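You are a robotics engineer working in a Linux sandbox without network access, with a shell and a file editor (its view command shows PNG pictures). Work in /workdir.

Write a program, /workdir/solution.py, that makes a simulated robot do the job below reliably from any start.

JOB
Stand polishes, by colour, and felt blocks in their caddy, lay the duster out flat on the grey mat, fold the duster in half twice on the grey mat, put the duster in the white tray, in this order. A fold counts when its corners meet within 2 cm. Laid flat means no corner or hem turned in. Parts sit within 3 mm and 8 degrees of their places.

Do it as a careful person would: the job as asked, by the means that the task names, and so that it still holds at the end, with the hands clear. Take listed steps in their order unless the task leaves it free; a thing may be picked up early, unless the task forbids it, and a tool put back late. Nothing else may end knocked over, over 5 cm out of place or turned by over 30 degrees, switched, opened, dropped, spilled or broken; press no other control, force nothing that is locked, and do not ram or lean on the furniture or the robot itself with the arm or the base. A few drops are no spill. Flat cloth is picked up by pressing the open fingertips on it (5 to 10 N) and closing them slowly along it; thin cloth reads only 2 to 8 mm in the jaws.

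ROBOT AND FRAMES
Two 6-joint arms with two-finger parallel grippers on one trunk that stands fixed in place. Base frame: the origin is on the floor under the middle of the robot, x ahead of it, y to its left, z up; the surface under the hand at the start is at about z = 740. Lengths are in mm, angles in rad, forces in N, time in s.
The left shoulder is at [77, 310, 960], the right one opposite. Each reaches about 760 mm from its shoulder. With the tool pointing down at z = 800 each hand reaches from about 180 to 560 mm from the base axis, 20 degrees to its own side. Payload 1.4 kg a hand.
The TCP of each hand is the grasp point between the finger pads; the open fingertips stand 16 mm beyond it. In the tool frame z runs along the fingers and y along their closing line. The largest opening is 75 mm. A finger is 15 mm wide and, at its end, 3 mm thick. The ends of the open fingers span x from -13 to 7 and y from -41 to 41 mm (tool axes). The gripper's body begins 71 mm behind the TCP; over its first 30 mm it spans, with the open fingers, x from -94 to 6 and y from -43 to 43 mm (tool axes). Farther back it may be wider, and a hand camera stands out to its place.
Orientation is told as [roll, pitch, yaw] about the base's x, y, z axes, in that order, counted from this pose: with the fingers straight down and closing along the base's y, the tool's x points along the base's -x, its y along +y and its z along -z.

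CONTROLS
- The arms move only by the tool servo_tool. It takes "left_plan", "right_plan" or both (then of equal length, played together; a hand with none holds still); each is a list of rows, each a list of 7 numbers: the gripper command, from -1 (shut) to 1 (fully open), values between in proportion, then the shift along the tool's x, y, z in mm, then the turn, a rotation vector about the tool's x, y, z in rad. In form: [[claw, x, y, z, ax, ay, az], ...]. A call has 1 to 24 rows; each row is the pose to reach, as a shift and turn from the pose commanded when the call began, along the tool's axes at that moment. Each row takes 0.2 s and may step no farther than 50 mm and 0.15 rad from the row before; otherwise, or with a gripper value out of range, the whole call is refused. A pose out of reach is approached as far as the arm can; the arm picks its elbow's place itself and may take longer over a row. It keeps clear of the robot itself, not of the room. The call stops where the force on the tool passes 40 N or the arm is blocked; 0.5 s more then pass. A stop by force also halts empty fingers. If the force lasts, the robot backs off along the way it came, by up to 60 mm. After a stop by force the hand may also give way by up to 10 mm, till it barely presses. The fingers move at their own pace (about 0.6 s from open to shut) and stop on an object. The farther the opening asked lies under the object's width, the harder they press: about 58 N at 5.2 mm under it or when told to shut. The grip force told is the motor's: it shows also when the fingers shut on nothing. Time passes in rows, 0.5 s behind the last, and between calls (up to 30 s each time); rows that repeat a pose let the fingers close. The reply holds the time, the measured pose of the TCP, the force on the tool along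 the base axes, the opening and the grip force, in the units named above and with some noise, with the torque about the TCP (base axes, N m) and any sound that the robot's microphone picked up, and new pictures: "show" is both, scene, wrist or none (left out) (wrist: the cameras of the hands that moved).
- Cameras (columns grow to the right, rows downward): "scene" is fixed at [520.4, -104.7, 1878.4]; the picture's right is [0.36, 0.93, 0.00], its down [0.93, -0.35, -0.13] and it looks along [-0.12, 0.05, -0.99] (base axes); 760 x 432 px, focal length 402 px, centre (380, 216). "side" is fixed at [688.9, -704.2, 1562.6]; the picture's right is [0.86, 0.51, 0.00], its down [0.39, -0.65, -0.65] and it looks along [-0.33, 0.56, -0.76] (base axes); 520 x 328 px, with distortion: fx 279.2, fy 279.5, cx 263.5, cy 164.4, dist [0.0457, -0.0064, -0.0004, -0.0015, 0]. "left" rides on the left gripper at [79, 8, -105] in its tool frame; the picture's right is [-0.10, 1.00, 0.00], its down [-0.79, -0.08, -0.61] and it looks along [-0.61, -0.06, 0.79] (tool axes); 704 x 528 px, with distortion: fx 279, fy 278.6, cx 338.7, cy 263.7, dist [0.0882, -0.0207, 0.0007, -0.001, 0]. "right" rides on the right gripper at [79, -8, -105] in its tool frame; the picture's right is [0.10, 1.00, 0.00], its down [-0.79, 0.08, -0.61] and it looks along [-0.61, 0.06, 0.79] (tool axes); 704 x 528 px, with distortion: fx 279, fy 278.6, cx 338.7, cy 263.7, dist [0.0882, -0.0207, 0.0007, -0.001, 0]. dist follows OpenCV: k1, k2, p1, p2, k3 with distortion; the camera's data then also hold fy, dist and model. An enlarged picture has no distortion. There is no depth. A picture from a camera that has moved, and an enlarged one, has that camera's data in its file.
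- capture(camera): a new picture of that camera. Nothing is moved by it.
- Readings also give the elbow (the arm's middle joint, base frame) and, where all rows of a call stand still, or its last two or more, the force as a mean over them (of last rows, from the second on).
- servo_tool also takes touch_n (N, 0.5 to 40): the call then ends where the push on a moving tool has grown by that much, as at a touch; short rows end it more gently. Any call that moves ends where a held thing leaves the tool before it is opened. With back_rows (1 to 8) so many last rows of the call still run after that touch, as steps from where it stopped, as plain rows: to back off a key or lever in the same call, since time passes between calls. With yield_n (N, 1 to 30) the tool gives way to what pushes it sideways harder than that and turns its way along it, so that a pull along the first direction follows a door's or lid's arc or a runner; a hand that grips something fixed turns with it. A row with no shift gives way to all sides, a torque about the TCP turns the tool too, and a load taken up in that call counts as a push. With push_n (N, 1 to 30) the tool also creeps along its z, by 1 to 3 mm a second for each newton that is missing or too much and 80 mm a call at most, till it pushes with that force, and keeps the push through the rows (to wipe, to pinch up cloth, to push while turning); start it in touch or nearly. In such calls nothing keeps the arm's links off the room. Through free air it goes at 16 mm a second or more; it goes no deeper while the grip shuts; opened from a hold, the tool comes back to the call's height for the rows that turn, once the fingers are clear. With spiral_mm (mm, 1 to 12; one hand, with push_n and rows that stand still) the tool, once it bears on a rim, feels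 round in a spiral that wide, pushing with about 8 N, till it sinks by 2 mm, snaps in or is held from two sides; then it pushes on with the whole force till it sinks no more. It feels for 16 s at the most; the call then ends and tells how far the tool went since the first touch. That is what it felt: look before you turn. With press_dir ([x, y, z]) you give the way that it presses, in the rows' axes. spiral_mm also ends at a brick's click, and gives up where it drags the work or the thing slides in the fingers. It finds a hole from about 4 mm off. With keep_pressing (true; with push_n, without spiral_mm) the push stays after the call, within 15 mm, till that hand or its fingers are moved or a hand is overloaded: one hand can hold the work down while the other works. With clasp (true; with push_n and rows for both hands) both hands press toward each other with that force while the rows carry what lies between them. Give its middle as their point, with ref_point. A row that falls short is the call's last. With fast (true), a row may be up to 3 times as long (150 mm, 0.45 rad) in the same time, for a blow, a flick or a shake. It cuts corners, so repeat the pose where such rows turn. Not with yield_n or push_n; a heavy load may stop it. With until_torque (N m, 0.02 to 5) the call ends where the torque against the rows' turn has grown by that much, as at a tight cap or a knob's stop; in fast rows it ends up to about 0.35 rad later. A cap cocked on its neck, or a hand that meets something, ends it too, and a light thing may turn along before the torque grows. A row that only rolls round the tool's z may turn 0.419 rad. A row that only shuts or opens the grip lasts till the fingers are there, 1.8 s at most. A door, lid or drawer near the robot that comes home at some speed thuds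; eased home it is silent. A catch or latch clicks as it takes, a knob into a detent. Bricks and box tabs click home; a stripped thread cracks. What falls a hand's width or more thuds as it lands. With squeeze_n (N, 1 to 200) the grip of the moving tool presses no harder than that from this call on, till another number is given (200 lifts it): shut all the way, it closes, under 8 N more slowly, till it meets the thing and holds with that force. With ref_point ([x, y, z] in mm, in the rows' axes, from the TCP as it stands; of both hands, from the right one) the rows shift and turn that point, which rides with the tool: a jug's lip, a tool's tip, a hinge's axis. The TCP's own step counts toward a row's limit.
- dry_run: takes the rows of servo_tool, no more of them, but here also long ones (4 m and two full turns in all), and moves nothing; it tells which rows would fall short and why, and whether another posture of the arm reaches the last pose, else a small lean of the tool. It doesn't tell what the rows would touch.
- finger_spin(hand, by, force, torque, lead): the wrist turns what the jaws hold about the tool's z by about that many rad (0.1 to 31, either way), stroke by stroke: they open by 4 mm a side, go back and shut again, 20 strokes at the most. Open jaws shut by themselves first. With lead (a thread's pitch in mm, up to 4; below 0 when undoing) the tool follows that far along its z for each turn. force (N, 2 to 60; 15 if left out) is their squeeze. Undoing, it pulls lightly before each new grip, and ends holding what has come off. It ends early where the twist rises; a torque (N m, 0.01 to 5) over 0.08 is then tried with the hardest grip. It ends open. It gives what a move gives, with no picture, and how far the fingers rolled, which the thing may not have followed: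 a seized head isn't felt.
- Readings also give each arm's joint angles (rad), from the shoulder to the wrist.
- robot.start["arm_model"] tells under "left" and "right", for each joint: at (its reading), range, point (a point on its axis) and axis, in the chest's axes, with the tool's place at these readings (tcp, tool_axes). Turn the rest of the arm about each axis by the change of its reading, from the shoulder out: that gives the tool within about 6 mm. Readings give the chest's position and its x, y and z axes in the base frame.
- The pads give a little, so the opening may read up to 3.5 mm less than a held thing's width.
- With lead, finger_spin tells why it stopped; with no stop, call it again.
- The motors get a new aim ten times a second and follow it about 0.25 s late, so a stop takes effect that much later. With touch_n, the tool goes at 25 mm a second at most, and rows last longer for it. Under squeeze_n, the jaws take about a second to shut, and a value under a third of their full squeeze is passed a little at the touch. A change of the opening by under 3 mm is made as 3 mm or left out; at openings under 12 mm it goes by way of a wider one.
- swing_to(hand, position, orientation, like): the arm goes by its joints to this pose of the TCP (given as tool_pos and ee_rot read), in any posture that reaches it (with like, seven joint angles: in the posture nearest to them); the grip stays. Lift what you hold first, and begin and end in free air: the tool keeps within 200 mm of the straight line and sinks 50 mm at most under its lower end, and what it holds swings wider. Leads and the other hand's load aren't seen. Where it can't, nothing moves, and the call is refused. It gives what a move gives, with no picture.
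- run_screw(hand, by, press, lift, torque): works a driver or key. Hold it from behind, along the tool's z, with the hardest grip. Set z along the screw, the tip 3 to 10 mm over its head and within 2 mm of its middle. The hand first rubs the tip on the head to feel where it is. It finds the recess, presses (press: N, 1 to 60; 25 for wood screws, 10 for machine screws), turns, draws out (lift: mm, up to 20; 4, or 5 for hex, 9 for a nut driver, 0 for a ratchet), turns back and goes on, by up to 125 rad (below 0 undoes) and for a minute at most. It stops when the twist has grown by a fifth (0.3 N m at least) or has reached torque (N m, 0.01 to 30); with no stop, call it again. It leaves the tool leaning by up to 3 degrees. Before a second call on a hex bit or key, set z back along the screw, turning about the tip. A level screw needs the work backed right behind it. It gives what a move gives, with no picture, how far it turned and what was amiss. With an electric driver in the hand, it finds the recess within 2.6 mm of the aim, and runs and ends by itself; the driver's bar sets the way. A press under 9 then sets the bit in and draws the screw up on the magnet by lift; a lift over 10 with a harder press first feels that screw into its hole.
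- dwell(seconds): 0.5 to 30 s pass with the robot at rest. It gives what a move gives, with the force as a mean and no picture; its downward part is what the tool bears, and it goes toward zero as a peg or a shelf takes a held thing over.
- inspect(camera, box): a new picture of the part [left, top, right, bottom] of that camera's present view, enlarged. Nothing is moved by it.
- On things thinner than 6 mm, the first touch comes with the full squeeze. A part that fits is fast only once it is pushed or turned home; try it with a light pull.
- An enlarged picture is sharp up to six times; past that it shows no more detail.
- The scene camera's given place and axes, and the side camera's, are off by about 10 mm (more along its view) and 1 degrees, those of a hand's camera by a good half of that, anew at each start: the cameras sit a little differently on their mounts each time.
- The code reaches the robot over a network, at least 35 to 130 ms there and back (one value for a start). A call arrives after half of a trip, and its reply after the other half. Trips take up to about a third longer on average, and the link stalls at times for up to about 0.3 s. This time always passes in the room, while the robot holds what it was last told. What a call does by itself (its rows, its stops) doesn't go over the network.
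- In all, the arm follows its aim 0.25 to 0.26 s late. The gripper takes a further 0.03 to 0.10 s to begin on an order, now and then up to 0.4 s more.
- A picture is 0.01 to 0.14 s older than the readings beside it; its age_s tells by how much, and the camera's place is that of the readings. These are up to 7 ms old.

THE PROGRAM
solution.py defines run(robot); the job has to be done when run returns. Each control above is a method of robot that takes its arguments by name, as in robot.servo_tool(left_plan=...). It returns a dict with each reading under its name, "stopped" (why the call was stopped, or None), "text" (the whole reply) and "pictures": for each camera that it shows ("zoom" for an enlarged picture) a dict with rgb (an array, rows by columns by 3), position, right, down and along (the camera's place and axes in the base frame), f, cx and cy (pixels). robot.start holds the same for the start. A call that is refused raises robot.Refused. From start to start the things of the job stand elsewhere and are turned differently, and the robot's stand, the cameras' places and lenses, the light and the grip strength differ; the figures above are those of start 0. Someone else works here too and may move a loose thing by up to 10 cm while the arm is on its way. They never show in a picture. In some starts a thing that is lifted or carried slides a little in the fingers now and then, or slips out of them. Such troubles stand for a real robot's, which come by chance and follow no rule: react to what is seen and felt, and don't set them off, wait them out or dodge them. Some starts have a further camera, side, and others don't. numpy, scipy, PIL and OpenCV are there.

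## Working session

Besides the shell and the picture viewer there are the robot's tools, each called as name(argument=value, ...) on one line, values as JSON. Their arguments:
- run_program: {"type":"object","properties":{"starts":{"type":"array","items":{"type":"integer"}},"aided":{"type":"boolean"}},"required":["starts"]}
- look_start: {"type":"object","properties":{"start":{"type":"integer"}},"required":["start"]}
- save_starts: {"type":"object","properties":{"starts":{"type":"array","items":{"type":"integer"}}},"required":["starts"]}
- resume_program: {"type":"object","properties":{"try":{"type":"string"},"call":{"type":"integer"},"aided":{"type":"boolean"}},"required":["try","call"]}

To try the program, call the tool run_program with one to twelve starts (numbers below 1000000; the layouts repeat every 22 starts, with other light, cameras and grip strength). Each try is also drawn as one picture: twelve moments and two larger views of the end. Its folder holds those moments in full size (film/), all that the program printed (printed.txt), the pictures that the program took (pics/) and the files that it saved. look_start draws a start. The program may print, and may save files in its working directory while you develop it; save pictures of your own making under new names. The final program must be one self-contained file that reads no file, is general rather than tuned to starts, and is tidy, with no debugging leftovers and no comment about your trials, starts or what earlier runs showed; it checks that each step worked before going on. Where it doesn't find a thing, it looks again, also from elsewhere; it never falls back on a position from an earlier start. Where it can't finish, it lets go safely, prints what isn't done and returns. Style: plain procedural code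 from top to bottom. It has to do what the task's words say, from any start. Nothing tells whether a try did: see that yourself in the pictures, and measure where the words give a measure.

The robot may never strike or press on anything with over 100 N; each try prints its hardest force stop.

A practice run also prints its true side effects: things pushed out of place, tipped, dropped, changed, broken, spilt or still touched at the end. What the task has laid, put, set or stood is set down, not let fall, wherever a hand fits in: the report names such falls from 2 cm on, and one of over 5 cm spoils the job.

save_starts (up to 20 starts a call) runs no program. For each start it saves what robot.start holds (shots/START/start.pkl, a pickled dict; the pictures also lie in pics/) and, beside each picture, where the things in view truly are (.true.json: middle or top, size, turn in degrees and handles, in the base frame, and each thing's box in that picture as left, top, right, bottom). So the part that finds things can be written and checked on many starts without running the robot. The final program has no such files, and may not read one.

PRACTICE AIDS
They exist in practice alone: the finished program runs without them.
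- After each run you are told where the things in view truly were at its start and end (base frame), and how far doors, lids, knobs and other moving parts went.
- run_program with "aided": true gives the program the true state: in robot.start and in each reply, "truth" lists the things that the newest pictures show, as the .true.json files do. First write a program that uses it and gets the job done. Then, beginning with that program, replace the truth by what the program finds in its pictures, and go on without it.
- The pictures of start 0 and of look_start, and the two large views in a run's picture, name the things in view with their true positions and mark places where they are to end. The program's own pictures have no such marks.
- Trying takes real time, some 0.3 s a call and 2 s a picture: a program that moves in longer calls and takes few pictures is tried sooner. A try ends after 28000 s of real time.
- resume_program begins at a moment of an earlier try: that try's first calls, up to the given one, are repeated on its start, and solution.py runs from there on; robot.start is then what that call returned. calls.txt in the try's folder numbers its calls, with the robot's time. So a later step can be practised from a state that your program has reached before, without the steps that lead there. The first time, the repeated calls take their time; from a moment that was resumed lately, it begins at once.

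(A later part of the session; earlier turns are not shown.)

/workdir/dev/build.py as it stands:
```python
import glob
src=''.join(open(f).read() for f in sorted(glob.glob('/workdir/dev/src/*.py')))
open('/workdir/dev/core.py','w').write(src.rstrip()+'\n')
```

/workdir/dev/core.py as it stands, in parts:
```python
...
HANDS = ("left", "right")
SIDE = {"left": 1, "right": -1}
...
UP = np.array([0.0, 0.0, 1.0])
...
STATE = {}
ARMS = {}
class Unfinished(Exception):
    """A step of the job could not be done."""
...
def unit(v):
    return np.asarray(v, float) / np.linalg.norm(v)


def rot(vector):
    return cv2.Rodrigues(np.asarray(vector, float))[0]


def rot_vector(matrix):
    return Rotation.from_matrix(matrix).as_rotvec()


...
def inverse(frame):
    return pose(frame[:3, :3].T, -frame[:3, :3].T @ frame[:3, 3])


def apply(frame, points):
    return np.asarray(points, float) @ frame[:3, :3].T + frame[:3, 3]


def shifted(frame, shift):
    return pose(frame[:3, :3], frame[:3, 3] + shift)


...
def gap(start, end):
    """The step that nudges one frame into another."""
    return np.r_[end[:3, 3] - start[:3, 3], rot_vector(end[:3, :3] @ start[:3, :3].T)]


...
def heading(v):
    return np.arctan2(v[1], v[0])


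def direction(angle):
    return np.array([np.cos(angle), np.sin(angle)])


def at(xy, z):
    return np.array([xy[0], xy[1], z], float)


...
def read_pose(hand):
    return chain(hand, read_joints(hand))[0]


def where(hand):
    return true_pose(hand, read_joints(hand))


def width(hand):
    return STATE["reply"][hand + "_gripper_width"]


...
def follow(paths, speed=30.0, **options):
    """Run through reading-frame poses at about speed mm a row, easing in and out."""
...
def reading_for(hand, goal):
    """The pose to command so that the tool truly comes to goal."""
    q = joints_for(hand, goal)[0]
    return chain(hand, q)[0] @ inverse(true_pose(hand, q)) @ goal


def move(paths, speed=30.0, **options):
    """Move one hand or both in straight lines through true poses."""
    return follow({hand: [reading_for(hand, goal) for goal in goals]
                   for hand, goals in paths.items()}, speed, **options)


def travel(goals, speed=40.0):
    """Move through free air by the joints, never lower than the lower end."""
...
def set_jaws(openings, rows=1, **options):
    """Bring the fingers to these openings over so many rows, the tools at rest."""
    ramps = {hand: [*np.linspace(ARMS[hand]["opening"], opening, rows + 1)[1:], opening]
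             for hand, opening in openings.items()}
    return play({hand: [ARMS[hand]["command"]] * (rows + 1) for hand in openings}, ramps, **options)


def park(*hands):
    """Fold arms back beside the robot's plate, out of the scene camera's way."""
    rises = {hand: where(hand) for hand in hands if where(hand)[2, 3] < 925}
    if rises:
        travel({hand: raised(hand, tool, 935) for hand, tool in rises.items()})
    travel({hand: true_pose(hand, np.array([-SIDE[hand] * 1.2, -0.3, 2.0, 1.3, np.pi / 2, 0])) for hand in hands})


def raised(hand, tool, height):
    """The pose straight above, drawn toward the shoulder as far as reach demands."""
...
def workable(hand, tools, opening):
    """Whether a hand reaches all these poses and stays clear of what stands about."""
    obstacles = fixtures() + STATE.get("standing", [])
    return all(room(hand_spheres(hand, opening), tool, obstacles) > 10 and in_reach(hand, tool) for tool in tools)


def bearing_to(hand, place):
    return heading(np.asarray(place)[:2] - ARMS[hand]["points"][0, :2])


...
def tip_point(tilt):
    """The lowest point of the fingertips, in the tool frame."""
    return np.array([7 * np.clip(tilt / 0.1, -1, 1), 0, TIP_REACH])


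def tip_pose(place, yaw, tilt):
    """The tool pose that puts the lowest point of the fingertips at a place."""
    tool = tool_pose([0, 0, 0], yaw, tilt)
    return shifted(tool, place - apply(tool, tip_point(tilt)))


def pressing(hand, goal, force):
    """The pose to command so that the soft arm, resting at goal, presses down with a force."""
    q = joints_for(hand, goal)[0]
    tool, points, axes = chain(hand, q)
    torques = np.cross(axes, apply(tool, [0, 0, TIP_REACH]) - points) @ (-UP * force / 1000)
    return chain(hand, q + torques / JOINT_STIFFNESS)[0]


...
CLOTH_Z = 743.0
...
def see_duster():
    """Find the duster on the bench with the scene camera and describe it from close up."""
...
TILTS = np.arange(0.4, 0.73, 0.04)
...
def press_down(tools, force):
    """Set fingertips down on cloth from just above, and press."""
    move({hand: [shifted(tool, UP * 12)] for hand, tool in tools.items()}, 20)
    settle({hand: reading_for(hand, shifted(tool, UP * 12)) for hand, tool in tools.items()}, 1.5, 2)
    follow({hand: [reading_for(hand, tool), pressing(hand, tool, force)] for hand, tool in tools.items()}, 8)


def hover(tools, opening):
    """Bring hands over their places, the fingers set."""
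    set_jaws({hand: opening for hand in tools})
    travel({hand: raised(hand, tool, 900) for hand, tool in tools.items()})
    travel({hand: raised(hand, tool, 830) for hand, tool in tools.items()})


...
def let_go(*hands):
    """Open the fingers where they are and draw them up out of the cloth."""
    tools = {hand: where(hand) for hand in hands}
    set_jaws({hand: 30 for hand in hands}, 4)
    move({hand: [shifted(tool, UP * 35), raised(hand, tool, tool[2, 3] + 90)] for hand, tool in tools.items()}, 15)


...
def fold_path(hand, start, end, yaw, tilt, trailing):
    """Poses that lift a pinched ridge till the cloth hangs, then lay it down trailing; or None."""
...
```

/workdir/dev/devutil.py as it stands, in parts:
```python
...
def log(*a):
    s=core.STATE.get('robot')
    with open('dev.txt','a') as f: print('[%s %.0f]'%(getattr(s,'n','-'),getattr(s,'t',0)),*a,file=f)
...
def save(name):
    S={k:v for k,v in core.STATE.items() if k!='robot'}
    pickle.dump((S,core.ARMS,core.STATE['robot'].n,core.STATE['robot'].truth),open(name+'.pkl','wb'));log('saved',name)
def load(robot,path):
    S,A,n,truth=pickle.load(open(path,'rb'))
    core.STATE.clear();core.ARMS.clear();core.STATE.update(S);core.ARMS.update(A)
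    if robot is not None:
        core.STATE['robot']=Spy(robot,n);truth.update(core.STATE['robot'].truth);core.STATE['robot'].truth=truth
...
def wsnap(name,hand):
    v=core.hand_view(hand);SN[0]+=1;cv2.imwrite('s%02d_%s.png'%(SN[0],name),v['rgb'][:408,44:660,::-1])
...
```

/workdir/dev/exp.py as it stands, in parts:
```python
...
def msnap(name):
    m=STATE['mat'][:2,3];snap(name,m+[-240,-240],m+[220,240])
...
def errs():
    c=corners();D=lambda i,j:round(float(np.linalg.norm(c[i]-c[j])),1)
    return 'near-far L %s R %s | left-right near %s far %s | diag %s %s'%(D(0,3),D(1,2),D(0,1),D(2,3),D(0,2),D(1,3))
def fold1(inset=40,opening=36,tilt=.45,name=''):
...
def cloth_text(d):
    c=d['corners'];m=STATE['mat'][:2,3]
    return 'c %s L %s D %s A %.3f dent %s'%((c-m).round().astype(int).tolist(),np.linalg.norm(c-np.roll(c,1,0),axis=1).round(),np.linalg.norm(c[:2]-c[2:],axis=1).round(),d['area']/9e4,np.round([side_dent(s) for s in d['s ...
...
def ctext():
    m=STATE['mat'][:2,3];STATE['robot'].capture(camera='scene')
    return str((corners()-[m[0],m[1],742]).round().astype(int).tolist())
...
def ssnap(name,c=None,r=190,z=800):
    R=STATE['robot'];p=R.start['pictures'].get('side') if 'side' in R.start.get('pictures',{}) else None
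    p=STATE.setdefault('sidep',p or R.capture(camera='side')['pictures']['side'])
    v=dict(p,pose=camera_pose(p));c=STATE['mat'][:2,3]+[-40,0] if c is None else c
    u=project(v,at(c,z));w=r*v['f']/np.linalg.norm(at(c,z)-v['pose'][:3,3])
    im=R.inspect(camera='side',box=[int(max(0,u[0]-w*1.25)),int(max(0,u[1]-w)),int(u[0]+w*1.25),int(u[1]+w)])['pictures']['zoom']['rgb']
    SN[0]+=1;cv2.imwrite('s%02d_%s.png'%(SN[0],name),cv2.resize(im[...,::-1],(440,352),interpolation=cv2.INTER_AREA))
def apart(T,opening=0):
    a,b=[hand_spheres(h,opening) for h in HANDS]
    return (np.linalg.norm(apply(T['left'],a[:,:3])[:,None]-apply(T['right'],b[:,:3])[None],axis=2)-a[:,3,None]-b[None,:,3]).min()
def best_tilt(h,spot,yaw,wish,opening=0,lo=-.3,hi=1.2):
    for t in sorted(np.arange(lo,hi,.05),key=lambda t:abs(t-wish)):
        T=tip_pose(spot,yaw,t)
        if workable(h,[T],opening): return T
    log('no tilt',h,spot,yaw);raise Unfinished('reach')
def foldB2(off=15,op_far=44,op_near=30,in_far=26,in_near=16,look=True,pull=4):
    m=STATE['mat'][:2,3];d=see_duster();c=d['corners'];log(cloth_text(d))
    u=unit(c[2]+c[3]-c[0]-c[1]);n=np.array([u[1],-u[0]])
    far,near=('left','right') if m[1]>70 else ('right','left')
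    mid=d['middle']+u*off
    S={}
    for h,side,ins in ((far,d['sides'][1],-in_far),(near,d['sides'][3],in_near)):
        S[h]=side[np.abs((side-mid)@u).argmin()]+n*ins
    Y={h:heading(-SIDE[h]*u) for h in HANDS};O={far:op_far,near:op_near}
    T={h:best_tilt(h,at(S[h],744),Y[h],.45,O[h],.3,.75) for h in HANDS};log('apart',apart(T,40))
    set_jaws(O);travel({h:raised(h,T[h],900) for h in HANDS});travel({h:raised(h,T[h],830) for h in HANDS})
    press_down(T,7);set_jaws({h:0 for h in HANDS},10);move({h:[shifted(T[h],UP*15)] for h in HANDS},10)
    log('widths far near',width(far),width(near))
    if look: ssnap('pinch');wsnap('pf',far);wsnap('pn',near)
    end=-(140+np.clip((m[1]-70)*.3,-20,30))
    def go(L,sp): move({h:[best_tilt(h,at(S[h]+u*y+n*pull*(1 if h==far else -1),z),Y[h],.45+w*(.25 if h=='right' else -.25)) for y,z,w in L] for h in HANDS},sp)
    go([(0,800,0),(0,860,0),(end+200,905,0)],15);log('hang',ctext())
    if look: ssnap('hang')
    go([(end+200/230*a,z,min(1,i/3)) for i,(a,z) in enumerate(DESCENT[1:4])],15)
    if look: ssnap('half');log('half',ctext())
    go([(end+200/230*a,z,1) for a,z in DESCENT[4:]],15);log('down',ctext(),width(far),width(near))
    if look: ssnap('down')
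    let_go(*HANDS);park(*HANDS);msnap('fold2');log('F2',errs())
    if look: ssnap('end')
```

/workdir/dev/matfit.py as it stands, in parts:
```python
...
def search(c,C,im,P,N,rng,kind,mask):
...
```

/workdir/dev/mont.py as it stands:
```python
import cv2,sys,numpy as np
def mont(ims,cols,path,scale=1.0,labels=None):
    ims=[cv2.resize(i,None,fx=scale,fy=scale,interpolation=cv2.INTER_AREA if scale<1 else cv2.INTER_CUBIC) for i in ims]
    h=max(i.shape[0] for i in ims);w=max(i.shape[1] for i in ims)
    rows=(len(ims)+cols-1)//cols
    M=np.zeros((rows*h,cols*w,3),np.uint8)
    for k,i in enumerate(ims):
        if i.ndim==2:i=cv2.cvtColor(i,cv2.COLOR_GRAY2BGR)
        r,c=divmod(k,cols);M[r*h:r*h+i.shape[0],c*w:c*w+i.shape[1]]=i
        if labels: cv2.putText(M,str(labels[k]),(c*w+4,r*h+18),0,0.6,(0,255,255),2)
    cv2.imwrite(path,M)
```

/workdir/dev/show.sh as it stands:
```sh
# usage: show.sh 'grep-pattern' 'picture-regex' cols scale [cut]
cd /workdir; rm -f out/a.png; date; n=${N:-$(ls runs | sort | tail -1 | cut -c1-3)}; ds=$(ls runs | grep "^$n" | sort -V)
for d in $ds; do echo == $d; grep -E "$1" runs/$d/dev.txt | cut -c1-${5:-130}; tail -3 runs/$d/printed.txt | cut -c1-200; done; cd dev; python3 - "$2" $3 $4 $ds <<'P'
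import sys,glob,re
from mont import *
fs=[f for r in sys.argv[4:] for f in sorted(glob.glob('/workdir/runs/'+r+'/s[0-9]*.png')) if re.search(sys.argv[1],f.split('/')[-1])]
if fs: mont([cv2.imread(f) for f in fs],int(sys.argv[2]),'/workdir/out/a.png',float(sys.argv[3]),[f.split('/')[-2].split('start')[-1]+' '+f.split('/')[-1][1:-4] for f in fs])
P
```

View /workdir/out/a.png

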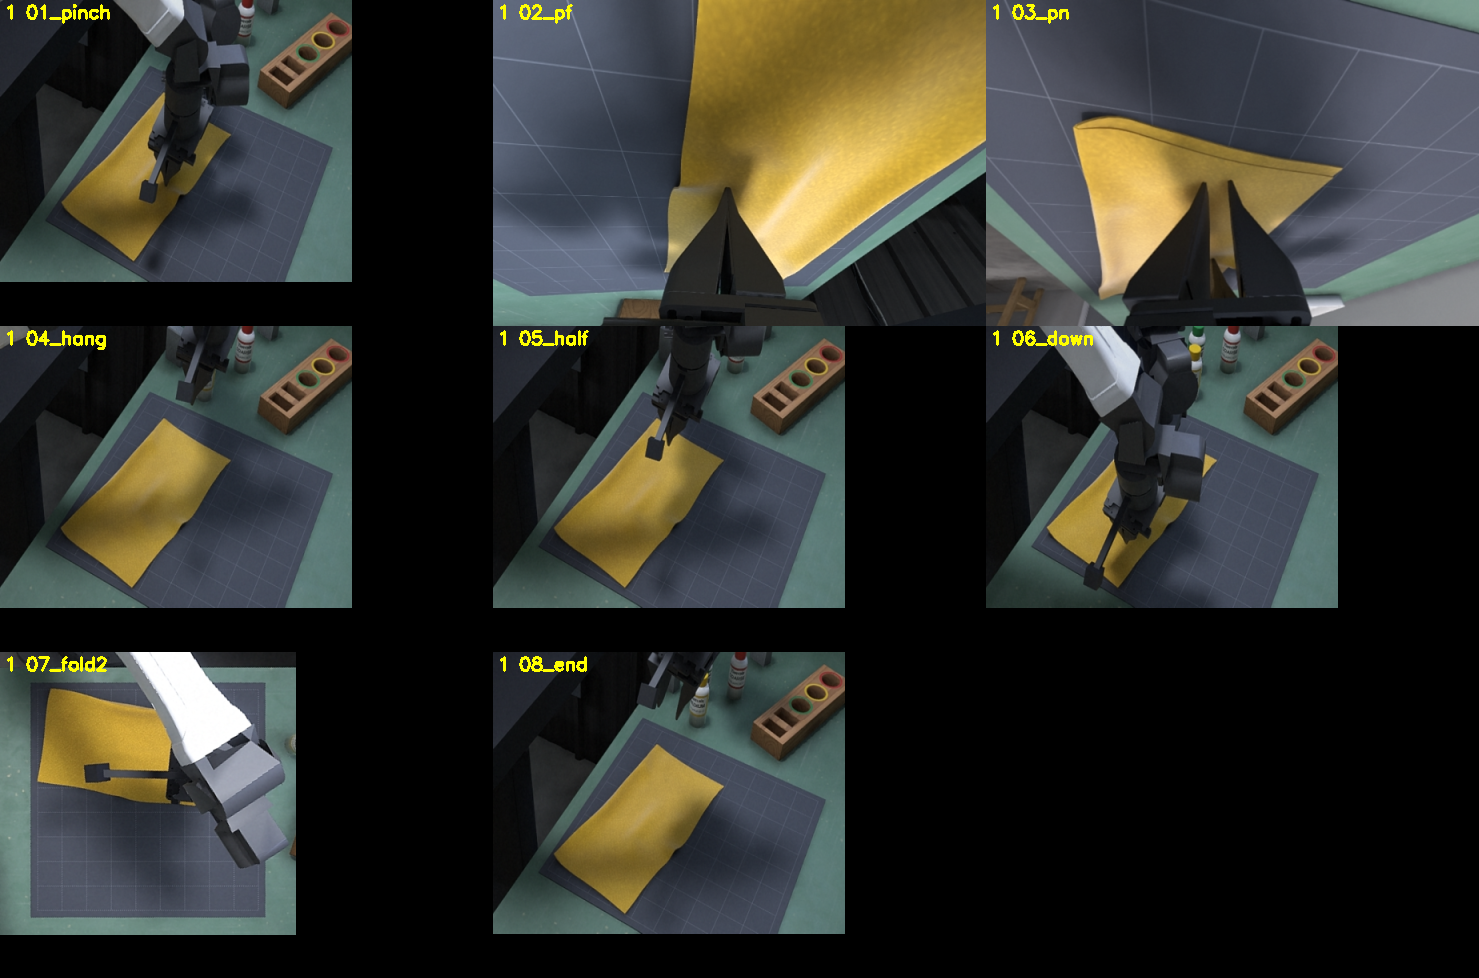

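```bash
cd /workdir; grep -E "call (114|121|128|145) " runs/022_start1/dev.txt | cut -c1-700; sed -n '112,122p' runs/022_start1/calls.txt | cut -c1-200
```

```text
[114 216] call 114 servo_tool stopped: None ['left hand out of reach, approached as far as the arm can: row 22 (row 22: the arm would meet the other arm; short by 35.0 mm and 0.105 rad)']
[121 228] call 121 servo_tool stopped: None ['left hand out of reach, approached as far as the arm can: row 3 (row 3: the arm would meet the other arm; short by 9.0 mm and 0.035 rad)']
[128 253] call 128 servo_tool stopped: stopped in row 3 (right hand): the held thing left the tool; the commanded pose is now the measured one ['left hand out of reach, approached as far as the arm can: row 2 (row 2: the arm would meet the other arm; short by 13.0 mm and 0.0 rad)']
[145 277] call 145 servo_tool stopped: None ['right hand out of reach, approached as far as the arm can: row 2 (row 2: joint 4 at its end (1 is at the shoulder); short by 16.0 mm and 0.017 rad)']
112 209.3 s inspect
113 210.6 s servo_tool
114 215.6 s servo_tool
115 218.0 s servo_tool
116 219.6 s servo_tool
117 220.5 s servo_tool
118 221.3 s servo_tool
119 224.3 s servo_tool
120 226.7 s servo_tool
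121 227.9 s servo_tool
122 249.1 s servo_tool
```

View /workdir/start0/pics/000_side.png

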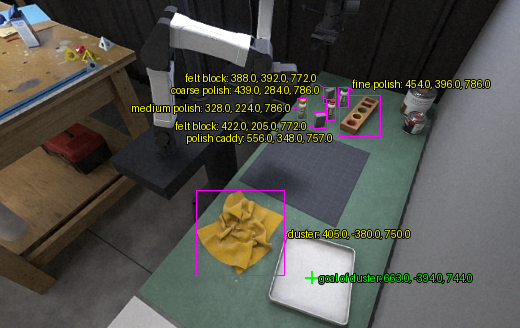

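```bash
cd /workdir/dev; cat >> exp.py <<'E'
def dry(P):
    plans={}
    for h,fr in P.items():
        st=[inverse(ARMS[h]['command'])@reading_for(h,f) for f in fr]
        plans[h+'_plan']=[[-1.0,*s[:3,3].round(2).tolist(),*rot_vector(s[:3,:3]).round(4).tolist()] for s in st]
    return STATE['robot'].r.dry_run(**plans)['text']
E
cat > ../solution.py <<'E'
import sys,os; sys.path.insert(0,'/workdir/dev')
from exp import *
def run(robot):
    load(robot,'/workdir/runs/021_start1/fold1.pkl')
    m=STATE['mat'][:2,3];first=True
    seps=np.arange(250,59,-10)
    def probe(name,c,axis,yl,yr,tl,tr,z=800):
        nonlocal first
        P={'left':[tip_pose(at(c+axis*s/2,z),yl,tl) for s in seps],'right':[tip_pose(at(c-axis*s/2,z),yr,tr) for s in seps]}
        t=dry(P)
        if first: log(t[:900]);first=False
        rows=[int(x) for x in re.findall(r'row (\d+): the arm would meet the other arm',t)]
        log(name,tl,tr,'first meet at sep',seps[min(rows)-1] if rows else None, 'other:',set(re.findall(r'row \d+: ([^;(]*)',t))-{'the arm would meet the other arm'})
    H=np.pi/2
    for t in (.4,.5,.6,.7):
        probe('B1',np.array([420,0.]),np.array([0,1.]),-H,H,t,t)
    for t in (.4,.5,.6,.7):
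        probe('B2 left near',np.array([400,0.]),np.array([-1,0.]),-H,H,t,t)
    for t in (.4,.5,.6,.7):
        probe('B3 left near',np.array([400,0.]),np.array([-1,0.]),-.3,H,t,t)
    for t in (.4,.5,.6,.7):
        probe('B1 diag',np.array([400,0.]),np.array([-.707,.707]),-H/2,H*1.5,t,t)
    for t in (.3,.5):
        probe('par',np.array([450,0.]),np.array([0,1.]),0,0,t,t)
        probe('splay',np.array([450,0.]),np.array([0,1.]),-.6,.6,t,t)
E
```

```text
(no output)
```

resume_program(try="021_start1", call=110)

```text
start 1: the program ran to its end; ended at 222 s after 20 calls; force stops 0; side effects: none; picture: runs/023_start1/film.png
truly, at the start (base frame, mm): polish caddy middle [568.0, 323.0, 757.0], turned -109.0 degrees; coarse polish middle [425.0, 316.0, 786.0], turned 13.0 degrees; medium polish middle [385.0, 208.0, 786.0], turned 0.0 degrees; fine polish middle [366.0, 272.0, 786.0], turned -140.0 degrees; felt block middle [437.0, 439.0, 772.0], turned -112.0 degrees; felt block middle [294.0, 265.0, 772.0], turned 75.0 degrees; duster middle [391.0, -354.0, 740.0], its own corners [[244.0, -189.0, 735.0], [239.0, -490.0, 716.0], [530.0, -512.0, 741.0], [546.0, -211.0, 745.0]], 100% lying open; grey mat top [475.0, -30.0, 742.0], turned -90.0 degrees; white tray top [661.0, -379.0, 744.0], turned -86.0 degrees; tray middle [661.0, -379.0, 752.0], turned -86.0 degrees
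truly, at the end (base frame, mm): polish caddy middle [568.0, 323.0, 757.0], turned -109.0 degrees; coarse polish middle [425.0, 316.0, 786.0], turned 13.0 degrees; medium polish middle [385.0, 208.0, 786.0], turned 0.0 degrees; fine polish middle [366.0, 272.0, 786.0], turned -140.0 degrees; felt block middle [437.0, 439.0, 772.0], turned -112.0 degrees; felt block middle [294.0, 265.0, 772.0], turned 75.0 degrees; duster middle [415.0, -36.0, 744.0], its own corners [[494.0, 117.0, 743.0], [477.0, -186.0, 743.0], [481.0, -190.0, 745.0], [492.0, 111.0, 745.0]], 53% lying open; grey mat top [475.0, -30.0, 742.0], turned -90.0 degrees; white tray top [661.0, -379.0, 744.0], turned -86.0 degrees
```

```bash
cd /workdir/dev; bash show.sh '.' '.' 3 0.8 900
```

```text
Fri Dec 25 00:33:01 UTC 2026
== 023_start1
[110 209] every row is in reach
[110 209] B1 0.4 0.4 first meet at sep None other: set()
[110 209] B1 0.5 0.5 first meet at sep 60 other: set()
[110 209] B1 0.6 0.6 first meet at sep None other: set()
[110 209] B1 0.7 0.7 first meet at sep None other: set()
[110 209] B2 left near 0.4 0.4 first meet at sep None other: {"the arm would meet the robot's body"}
[110 209] B2 left near 0.5 0.5 first meet at sep None other: {"the arm would meet the robot's body"}
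[110 209] B2 left near 0.6 0.6 first meet at sep None other: {"the arm would meet the robot's body"}
[110 209] B2 left near 0.7 0.7 first meet at sep None other: {"the arm would meet the robot's body"}
[110 209] B3 left near 0.4 0.4 first meet at sep None other: set()
[110 209] B3 left near 0.5 0.5 first meet at sep None other: set()
[110 209] B3 left near 0.6 0.6 first meet at sep None other: {"the arm would meet the robot's body"}
[110 209] B3 left near 0.7 0.7 first meet at sep None other: {"the arm would meet the robot's body"}
[110 209] B1 diag 0.4 0.4 first meet at sep None other: {"the arm would meet the robot's body"}
[110 209] B1 diag 0.5 0.5 first meet at sep None other: {"the arm would meet the robot's body"}
[110 209] B1 diag 0.6 0.6 first meet at sep None other: {"the arm would meet the robot's body"}
[110 209] B1 diag 0.7 0.7 first meet at sep None other: {"the arm would meet the robot's body", 'joint 4, 6 at its end '}
[110 209] par 0.3 0.3 first meet at sep None other: set()
[110 209] splay 0.3 0.3 first meet at sep None other: set()
[110 209] par 0.5 0.5 first meet at sep None other: set()
[110 209] splay 0.5 0.5 first meet at sep 90 other: set()
```

```bash
cd /workdir/dev; cat > ../solution.py <<'E'
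import sys,os; sys.path.insert(0,'/workdir/dev')
from exp import *
def run(robot):
    load(robot,'/workdir/runs/021_start1/fold1.pkl')
    m=STATE['mat'][:2,3]
    seps=np.arange(165,49,-5);H=np.pi/2
    set_jaws({h:0 for h in HANDS})
    for t in (.45,.6,.75):
        c=np.array([490,-30.]);R=tip_pose(at(c,840),H,t)
        travel({'right':shifted(R,UP*40)});move({'right':[R]});R=where('right')
        for name,axis,yl in (('B1',(0,1),-H),('B2',(-1,0),-H),('B2 20',direction(np.pi-.35),-H),('B2 45',direction(np.pi*.75),-H),('B3',(-1,0),-.3),('B3b',direction(np.pi*.75),-H/2),('B3c',direction(np.pi*.75),-H*.75)):
            P=[tip_pose(at(apply(R,tip_point(t))[:2]+np.array(axis)*s,apply(R,tip_point(t))[2]),yl,t) for s in seps]
            txt=dry({'left':P})
            rows=[int(x) for x in re.findall(r'row (\d+): the arm would meet the other arm',txt)]
            k=min(rows)-1 if rows else -1
            log(name,t,'meet at',seps[k] if rows else None,'apart %.0f'%apart({'left':P[k],'right':R}),set(re.findall(r'row \d+: ([^;(]*)',txt))-{'the arm would meet the other arm'})
E
```

```text
(no output)
```

resume_program(try="021_start1", call=110)

```text
start 1: the program ran to its end; ended at 229 s after 28 calls; force stops 0; side effects: none; picture: runs/024_start1/film.png
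truly, at the start (base frame, mm): polish caddy middle [568.0, 323.0, 757.0], turned -109.0 degrees; coarse polish middle [425.0, 316.0, 786.0], turned 13.0 degrees; medium polish middle [385.0, 208.0, 786.0], turned 0.0 degrees; fine polish middle [366.0, 272.0, 786.0], turned -140.0 degrees; felt block middle [437.0, 439.0, 772.0], turned -112.0 degrees; felt block middle [294.0, 265.0, 772.0], turned 75.0 degrees; duster middle [391.0, -354.0, 740.0], its own corners [[244.0, -189.0, 735.0], [239.0, -490.0, 716.0], [530.0, -512.0, 741.0], [546.0, -211.0, 745.0]], 100% lying open; grey mat top [475.0, -30.0, 742.0], turned -90.0 degrees; white tray top [661.0, -379.0, 744.0], turned -86.0 degrees; tray middle [661.0, -379.0, 752.0], turned -86.0 degrees
truly, at the end (base frame, mm): polish caddy middle [568.0, 323.0, 757.0], turned -109.0 degrees; coarse polish middle [425.0, 316.0, 786.0], turned 13.0 degrees; medium polish middle [385.0, 208.0, 786.0], turned 0.0 degrees; fine polish middle [366.0, 272.0, 786.0], turned -140.0 degrees; felt block middle [437.0, 439.0, 772.0], turned -112.0 degrees; felt block middle [294.0, 265.0, 772.0], turned 75.0 degrees; duster middle [415.0, -36.0, 744.0], its own corners [[494.0, 117.0, 743.0], [477.0, -186.0, 743.0], [481.0, -190.0, 745.0], [492.0, 111.0, 745.0]], 53% lying open; grey mat top [475.0, -30.0, 742.0], turned -90.0 degrees; white tray top [661.0, -379.0, 744.0], turned -86.0 degrees; tray middle [661.0, -379.0, 752.0], turned -86.0 degrees
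```

```bash
cd /workdir/dev; bash show.sh '.' '.' 3 0.8 200
```

```text
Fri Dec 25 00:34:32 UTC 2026
== 024_start1
[113 214] B1 0.45 meet at 65 apart -26 set()
[113 214] B2 0.45 meet at 130 apart 36 set()
[113 214] B2 20 0.45 meet at None apart -26 {"the arm would meet the robot's body"}
[113 214] B2 45 0.45 meet at 65 apart -23 set()
[113 214] B3 0.45 meet at 115 apart 2 set()
[113 214] B3b 0.45 meet at 75 apart -26 set()
[113 214] B3c 0.45 meet at 60 apart -28 set()
[115 220] B1 0.6 meet at None apart -19 set()
[115 220] B2 0.6 meet at None apart -26 {"the arm would meet the robot's body"}
[115 220] B2 20 0.6 meet at None apart -26 {"the arm would meet the robot's body"}
[115 220] B2 45 0.6 meet at None apart -30 set()
[115 220] B3 0.6 meet at 70 apart -20 set()
[115 220] B3b 0.6 meet at None apart -24 set()
[115 220] B3c 0.6 meet at None apart -31 {"the arm would meet the robot's body"}
[117 225] B1 0.75 meet at None apart -11 set()
[117 225] B2 0.75 meet at None apart -22 {"the arm would meet the robot's body"}
[117 225] B2 20 0.75 meet at None apart -18 {"the arm would meet the robot's body"}
[117 225] B2 45 0.75 meet at None apart -21 {"the arm would meet the robot's body"}
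[117 225] B3 0.75 meet at None apart -15 set()
[117 225] B3b 0.75 meet at None apart -12 {"the arm would meet the robot's body"}
[117 225] B3c 0.75 meet at None apart -19 {"the arm would meet the robot's body"}
```

```bash
cd /workdir/dev; python3 - <<'E'
s=open('src/30_motion.py').read()
s=s.replace('''            fell_short = re.search(hand + r" hand out of reach.*row %d\\b" % (last - first + 1), reply["text"])
            ARMS[hand]["command"] = read_pose(hand) if stop or fell_short else frames[last]
''','''            fell_short = re.search(hand + r" hand out of reach.*row %d\\b" % (last - first + 1), reply["text"])
            astray = np.linalg.norm(gap(read_pose(hand), frames[last]) * [1, 1, 1, 120, 120, 120]) > 45
            ARMS[hand]["command"] = read_pose(hand) if stop or fell_short or astray else frames[last]
''')
open('src/30_motion.py','w').write(s)
s=open('exp.py').read()
s=s.replace("Y[h],.45,O[h],.3,.75)","Y[h],.65,O[h],.3,.75)").replace("Y[h],.45+w*(.25 if h=='right' else -.25))","Y[h],.65+w*(.1 if h=='right' else -.1))")
open('exp.py','w').write(s)
E
python3 build.py; cat > ../solution.py <<'E'
import sys,os; sys.path.insert(0,'/workdir/dev')
from exp import *
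def run(robot):
    load(robot,'/workdir/runs/021_start1/fold1.pkl')
    foldB2()
E
```

```text
(no output)
```

resume_program(try="021_start1", call=110, aided=true)

```text
start 1: the program ran to its end; ended at 253 s after 35 calls; force stops 1, the hardest at 40 N; side effects: none; picture: runs/025_start1/film.png
truly, at the start (base frame, mm): polish caddy middle [568.0, 323.0, 757.0], turned -109.0 degrees; coarse polish middle [425.0, 316.0, 786.0], turned 13.0 degrees; medium polish middle [385.0, 208.0, 786.0], turned 0.0 degrees; fine polish middle [366.0, 272.0, 786.0], turned -140.0 degrees; felt block middle [437.0, 439.0, 772.0], turned -112.0 degrees; felt block middle [294.0, 265.0, 772.0], turned 75.0 degrees; duster middle [391.0, -354.0, 740.0], its own corners [[244.0, -189.0, 735.0], [239.0, -490.0, 716.0], [530.0, -512.0, 741.0], [546.0, -211.0, 745.0]], 100% lying open; grey mat top [475.0, -30.0, 742.0], turned -90.0 degrees; white tray top [661.0, -379.0, 744.0], turned -86.0 degrees; tray middle [661.0, -379.0, 752.0], turned -86.0 degrees
truly, at the end (base frame, mm): polish caddy middle [568.0, 323.0, 757.0], turned -109.0 degrees; coarse polish middle [425.0, 316.0, 786.0], turned 13.0 degrees; medium polish middle [385.0, 208.0, 786.0], turned 0.0 degrees; fine polish middle [366.0, 272.0, 786.0], turned -140.0 degrees; felt block middle [437.0, 439.0, 772.0], turned -112.0 degrees; felt block middle [294.0, 265.0, 772.0], turned 75.0 degrees; duster middle [413.0, -32.0, 744.0], its own corners [[490.0, 122.0, 743.0], [478.0, -180.0, 743.0], [482.0, -184.0, 745.0], [488.0, 116.0, 745.0]], 52% lying open; grey mat top [475.0, -30.0, 742.0], turned -90.0 degrees; white tray top [661.0, -379.0, 744.0], turned -86.0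 degrees
```

```bash
cd /workdir/dev; bash show.sh '.' '.' 4 0.65 200
```

```text
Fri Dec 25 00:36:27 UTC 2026
== 025_start1
[112 209] c [[-145, -151], [6, -158], [18, 146], [-128, 143]] L [294. 151. 304. 146.] D [339. 329.] A 0.494 dent [ 4. 11.  3.  8.]
[112 209] apart 13.641467160163998
[115 218] call 115 servo_tool stopped: stopped in row 4 (left hand): the arm was blocked (hand on the other arm); the commanded pose is now the measured one []
[119 223] call 119 servo_tool stopped: stopped in row 4 (right hand): the force on the tool passed its limit at 40 N (the readings are from after the stop) (hand on the other arm); the commanded pose 
[121 230] widths far near 0.0 0.0
[127 234] hang [[15, 152, 1], [3, -150, 1], [7, -154, 3], [13, 146, 3]]
[133 237] half [[15, 152, 1], [3, -150, 1], [7, -154, 3], [13, 146, 3]]
[135 240] down [[15, 152, 1], [3, -150, 1], [7, -154, 3], [13, 146, 3]] 0.0 0.0
[143 253] fold2 corners [[15, 152, 1], [3, -150, 1], [7, -154, 3], [13, 146, 3]] 758.0 0.52
[143 253] F2 near-far L 6.6 R 6.0 | left-right near 302.2 far 300.1 | diag 306.1 296.2
```

View /workdir/out/a.png

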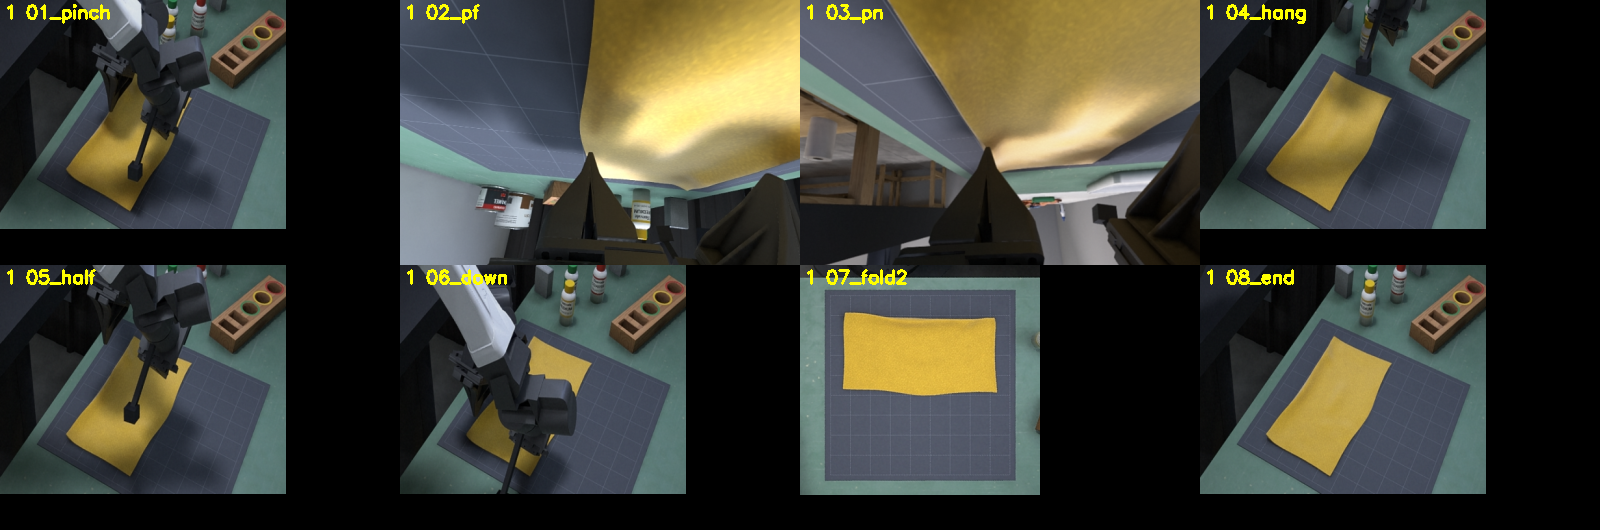

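```bash
cd /workdir/dev; cat >> exp.py <<'E'
def slide_path(h,spots):
    for swing in (0,.3,-.3,.6,-.6,.9):
        path=[]
        for p in spots:
            tools=(tip_pose(at(p,CLOTH_Z+1),bearing_to(h,p)+SIDE[h]*-swing,t) for t in TILTS)
            path.append(next((T for T in tools if workable(h,[T],0)),None))
            if path[-1] is None: break
        else: return path
    raise Unfinished('slide '+h)
def turn2(along=120,across=50,way=-1,force=5,shift=-25,look=True):
    m=STATE['mat'][:2,3];d=see_duster();c=d['corners'];log(cloth_text(d))
    u=unit(c[2]+c[3]-c[0]-c[1]);n=np.array([u[1],-u[0]]);total=way*np.pi/2-(heading(u)-np.pi/2)
    P={}
    for h in HANDS:
        r=SIDE[h]*(u*along+way*n*across)
        P[h]=slide_path(h,[d['middle']+(m+[shift,0]-d['middle'])*s+rot(UP*total*s)[:2,:2]@r for s in np.linspace(0,1,9)])
    hover({h:P[h][0] for h in HANDS},0);press_down({h:P[h][0] for h in HANDS},force)
    follow({h:[pressing(h,T,force) for T in P[h][1:5]] for h in HANDS},10)
    if look: ssnap('t45')
    follow({h:[pressing(h,T,force) for T in P[h][5:]] for h in HANDS},10)
    if look: ssnap('t90')
    move({h:[P[h][-1],shifted(P[h][-1],UP*30)] for h in HANDS},8);park(*HANDS);msnap('turned');log('T',errs());log(cloth_text(see_duster()))
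def foldB1(op={'left':44,'right':60},ins={'left':18,'right':21},tilt=.65,look=True,endx=-110,force=7):
    m=STATE['mat'][:2,3];d=see_duster();c=d['corners']
    ends={'right':c[:2].mean(0),'left':c[2:].mean(0)};across=unit(c[2]+c[3]-c[0]-c[1]);tr=unit(c[1]+c[2]-c[0]-c[3]);across=np.array([-tr[1],tr[0]])
    G={};P={}
    for h,side in (('right',d['sides'][0]),('left',d['sides'][2])):
        inw=-SIDE[h]*across
        st=side[np.abs((side-ends[h])@tr).argmin()]+ins[h]*inw
        G[h]=best_tilt(h,at(st,744),heading(inw),tilt,op[h],.5,.76)
        P[h]=fold_path(h,st,st+m+[endx,0]-d['middle'],heading(inw),tilt,tr)
    log('apart',apart(G,60))
    set_jaws(op);travel({h:raised(h,shifted(G[h],at(SIDE[h]*across*40,0)),900) for h in HANDS});travel({h:raised(h,shifted(G[h],at(SIDE[h]*across*10,0)),830) for h in HANDS})
    press_down(G,force);set_jaws({h:0 for h in HANDS},13);move({h:[shifted(G[h],UP*15)] for h in HANDS},10)
    log('widths L R',width('left'),width('right'))
    if look: wsnap('pl','left');wsnap('pr','right')
    move({h:P[h][:4] for h in HANDS},15);log('hang',ctext())
    if look: ssnap('hang')
    move({h:P[h][4:] for h in HANDS},15);log('down',ctext(),width('left'),width('right'))
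    if look: ssnap('down')
    let_go(*HANDS);move({h:[shifted(where(h),at(SIDE[h]*across*60,20))] for h in HANDS});park(*HANDS);msnap('fold2');log('F2',errs())
    if look: ssnap('end')
E
cat > ../solution.py <<'E'
import sys,os; sys.path.insert(0,'/workdir/dev')
from exp import *
def run(robot):
    load(robot,'/workdir/runs/021_start1/fold1.pkl')
    turn2();save('turned')
    foldB1()
E
```

```text
(no output)
```

resume_program(try="021_start1", call=110, aided=true)

```text
start 1: the program ran to its end; ended at 288 s after 50 calls; force stops 0; side effects: none; picture: runs/026_start1/film.png
truly, at the start (base frame, mm): polish caddy middle [568.0, 323.0, 757.0], turned -109.0 degrees; coarse polish middle [425.0, 316.0, 786.0], turned 13.0 degrees; medium polish middle [385.0, 208.0, 786.0], turned 0.0 degrees; fine polish middle [366.0, 272.0, 786.0], turned -140.0 degrees; felt block middle [437.0, 439.0, 772.0], turned -112.0 degrees; felt block middle [294.0, 265.0, 772.0], turned 75.0 degrees; duster middle [391.0, -354.0, 740.0], its own corners [[244.0, -189.0, 735.0], [239.0, -490.0, 716.0], [530.0, -512.0, 741.0], [546.0, -211.0, 745.0]], 100% lying open; grey mat top [475.0, -30.0, 742.0], turned -90.0 degrees; white tray top [661.0, -379.0, 744.0], turned -86.0 degrees; tray middle [661.0, -379.0, 752.0], turned -86.0 degrees
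truly, at the end (base frame, mm): polish caddy middle [568.0, 323.0, 757.0], turned -109.0 degrees; coarse polish middle [425.0, 316.0, 786.0], turned 13.0 degrees; medium polish middle [385.0, 208.0, 786.0], turned 0.0 degrees; fine polish middle [366.0, 272.0, 786.0], turned -140.0 degrees; felt block middle [437.0, 439.0, 772.0], turned -112.0 degrees; felt block middle [294.0, 265.0, 772.0], turned 75.0 degrees; duster middle [435.0, 13.0, 750.0], its own corners [[541.0, 101.0, 743.0], [442.0, 54.0, 743.0], [501.0, -90.0, 743.0], [494.0, -109.0, 744.0]], 37% lying open; grey mat top [475.0, -30.0, 742.0], turned -90.0 degrees; white tray top [661.0, -379.0, 744.0], turned -86.0 degrees
```

```bash
cd /workdir/dev; bash show.sh '.' '.' 5 0.6 200
```

```text
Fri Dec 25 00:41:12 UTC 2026
== 026_start1
[112 209] c [[-145, -151], [6, -158], [18, 146], [-128, 143]] L [294. 151. 304. 146.] D [339. 329.] A 0.494 dent [ 4. 11.  3.  8.]
[128 238] turned corners [[136, -64, 1], [-162, -78, 1], [-168, -81, 3], [129, -62, 3]] 758.0 0.53
[128 238] T near-far L 7.5 R 7.0 | left-right near 298.3 far 297.6 | diag 304.5 291.4
[130 238] c [[-167, -80], [135, -63], [117, 84], [-180, 71]] L [152. 302. 148. 297.] D [328. 342.] A 0.497 dent [10.  3.  8.  3.]
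[130 238] saved turned
[132 238] apart 29.300854853423417
[139 256] call 139 servo_tool stopped: stopped in row 12 (left hand): the held thing left the tool; the commanded pose is now the measured one []
[142 260] widths L R 1.8 10.2
[146 265] hang [[101, 48, 1], [23, 73, 1], [120, -54, 18], [126, -71, 34]]
[150 270] down [[65, 131, 1], [-33, 84, 1], [26, -60, 1], [19, -79, 2]] 1.8 10.2
[158 288] fold2 corners [[66, 131, 1], [-33, 84, 1], [26, -60, 1], [19, -79, 2]] 777.0 0.37
[158 288] F2 near-far L 215.2 R 155.6 | left-right near 109.6 far 20.3 | diag 195.1 171.1
```

View /workdir/out/a.png

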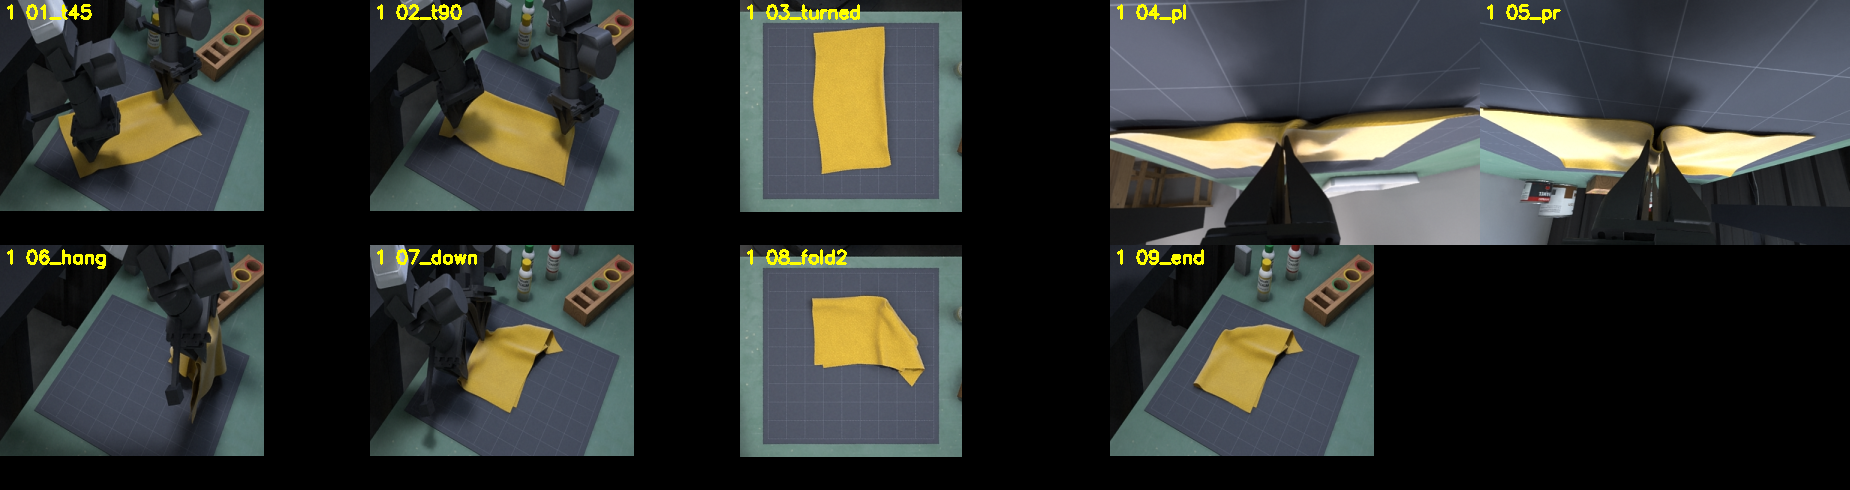

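```bash
cd /workdir; python3 -c "
import cv2,numpy as np
a=[cv2.imread('runs/026_start1/'+f) for f in ('s04_pl.png','s05_pr.png')]
a=[cv2.resize(x[160:330,180:430],None,fx=3,fy=3,interpolation=cv2.INTER_CUBIC) for x in a]
cv2.imwrite('out/a.png',np.hstack(a))"
```

```text
(no output)
```

View /workdir/out/a.png

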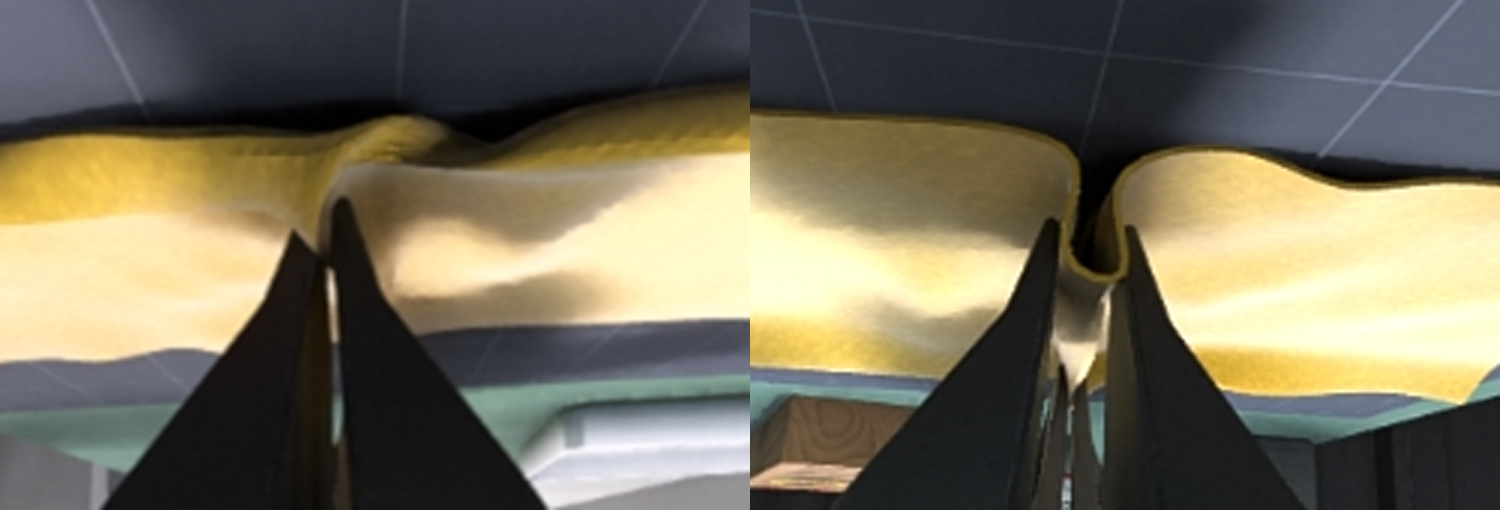

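```bash
cd /workdir/dev; grep saved ../runs/026_start1/dev.txt; cat > ../solution.py <<'E'
import sys,os; sys.path.insert(0,'/workdir/dev')
from exp import *
def run(robot):
    load(robot,'/workdir/runs/026_start1/turned.pkl')
    h='right'
    for op,ins,force in ((60,21,7),(44,21,7),(34,18,7),(74,21,7),(44,12,7),(44,21,11)):
        d=see_duster();c=d['corners'];tr=unit(c[1]+c[2]-c[0]-c[3]);inw=np.array([-tr[1],tr[0]]);side=d['sides'][0]
        W=[]
        for k,off in enumerate((-9,-6,-3,0,3,6,9)):
            st=side[np.abs((side-c[:2].mean(0))@tr-off).argmin()]+ins*inw
            G={h:best_tilt(h,at(st,744),heading(inw),.6,op,.5,.76)}
            if k==0: hover(G,op)
            press_down(G,force);set_jaws({h:0},int(op/4.5));W.append(width(h))
            set_jaws({h:op},int(op/6));move({h:[shifted(G[h],UP*20)]},10)
        park(h);log(op,ins,force,W,errs()[:30]);msnap('u')
E
```

```text
[130 238] saved turned
```

resume_program(try="026_start1", call=130, aided=true)

```text
start 1: the program ran to its end; ended at 1095 s after 300 calls; force stops 0; side effects: none; picture: runs/027_start1/film.png
truly, at the start (base frame, mm): polish caddy middle [568.0, 323.0, 757.0], turned -109.0 degrees; coarse polish middle [425.0, 316.0, 786.0], turned 13.0 degrees; medium polish middle [385.0, 208.0, 786.0], turned 0.0 degrees; fine polish middle [366.0, 272.0, 786.0], turned -140.0 degrees; felt block middle [437.0, 439.0, 772.0], turned -112.0 degrees; felt block middle [294.0, 265.0, 772.0], turned 75.0 degrees; duster middle [391.0, -354.0, 740.0], its own corners [[244.0, -189.0, 735.0], [239.0, -490.0, 716.0], [530.0, -512.0, 741.0], [546.0, -211.0, 745.0]], 100% lying open; grey mat top [475.0, -30.0, 742.0], turned -90.0 degrees; white tray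 top [661.0, -379.0, 744.0], turned -86.0 degrees; tray middle [661.0, -379.0, 752.0], turned -86.0 degrees
truly, at the end (base frame, mm): polish caddy middle [568.0, 323.0, 757.0], turned -109.0 degrees; coarse polish middle [425.0, 316.0, 786.0], turned 13.0 degrees; medium polish middle [385.0, 208.0, 786.0], turned 0.0 degrees; fine polish middle [366.0, 272.0, 786.0], turned -140.0 degrees; felt block middle [437.0, 439.0, 772.0], turned -112.0 degrees; felt block middle [294.0, 265.0, 772.0], turned 75.0 degrees; duster middle [446.0, -104.0, 748.0], its own corners [[603.0, -134.0, 743.0], [342.0, -180.0, 744.0], [387.0, -220.0, 743.0], [521.0, -206.0, 747.0]], 48% lying open; grey mat top [475.0, -30.0, 742.0], turned -90.0 degrees; white tray top [661.0, -379.0, 744.0], turned -86.0 degrees
```

```bash
cd /workdir/dev; bash show.sh '\] [0-9]+ [0-9]+ ' '.' 6 0.6 200
```

```text
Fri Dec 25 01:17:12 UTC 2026
== 027_start1
[179 384] 60 21 7 [9.9, 3.9, 3.6, 4.5, 4.5, 3.3, 4.2] near-far L 43.4 R 21.0 | left-
[227 517] 44 21 7 [3.0, 4.8, 2.1, 3.3, 3.9, 3.9, 3.3] near-far L 67.1 R 12.4 | left-
[273 637] 34 18 7 [2.4, 3.6, 6.0, 3.9, 1.8, 1.8, 2.4] near-far L 54.5 R 34.8 | left-
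[323 826] 74 21 7 [4.5, 6.9, 3.9, 5.1, 3.6, 5.1, 3.0] near-far L 60.1 R 38.9 | left-
[373 976] 44 12 7 [4.5, 4.2, 5.7, 5.4, 5.4, 3.3, 3.3] near-far L 89.9 R 60.6 | left-
[429 1095] 44 21 11 [0.0, 1.8, 2.1, 2.7, 1.8, 1.8, 2.7] near-far L 109.2 R 60.2 | left
```

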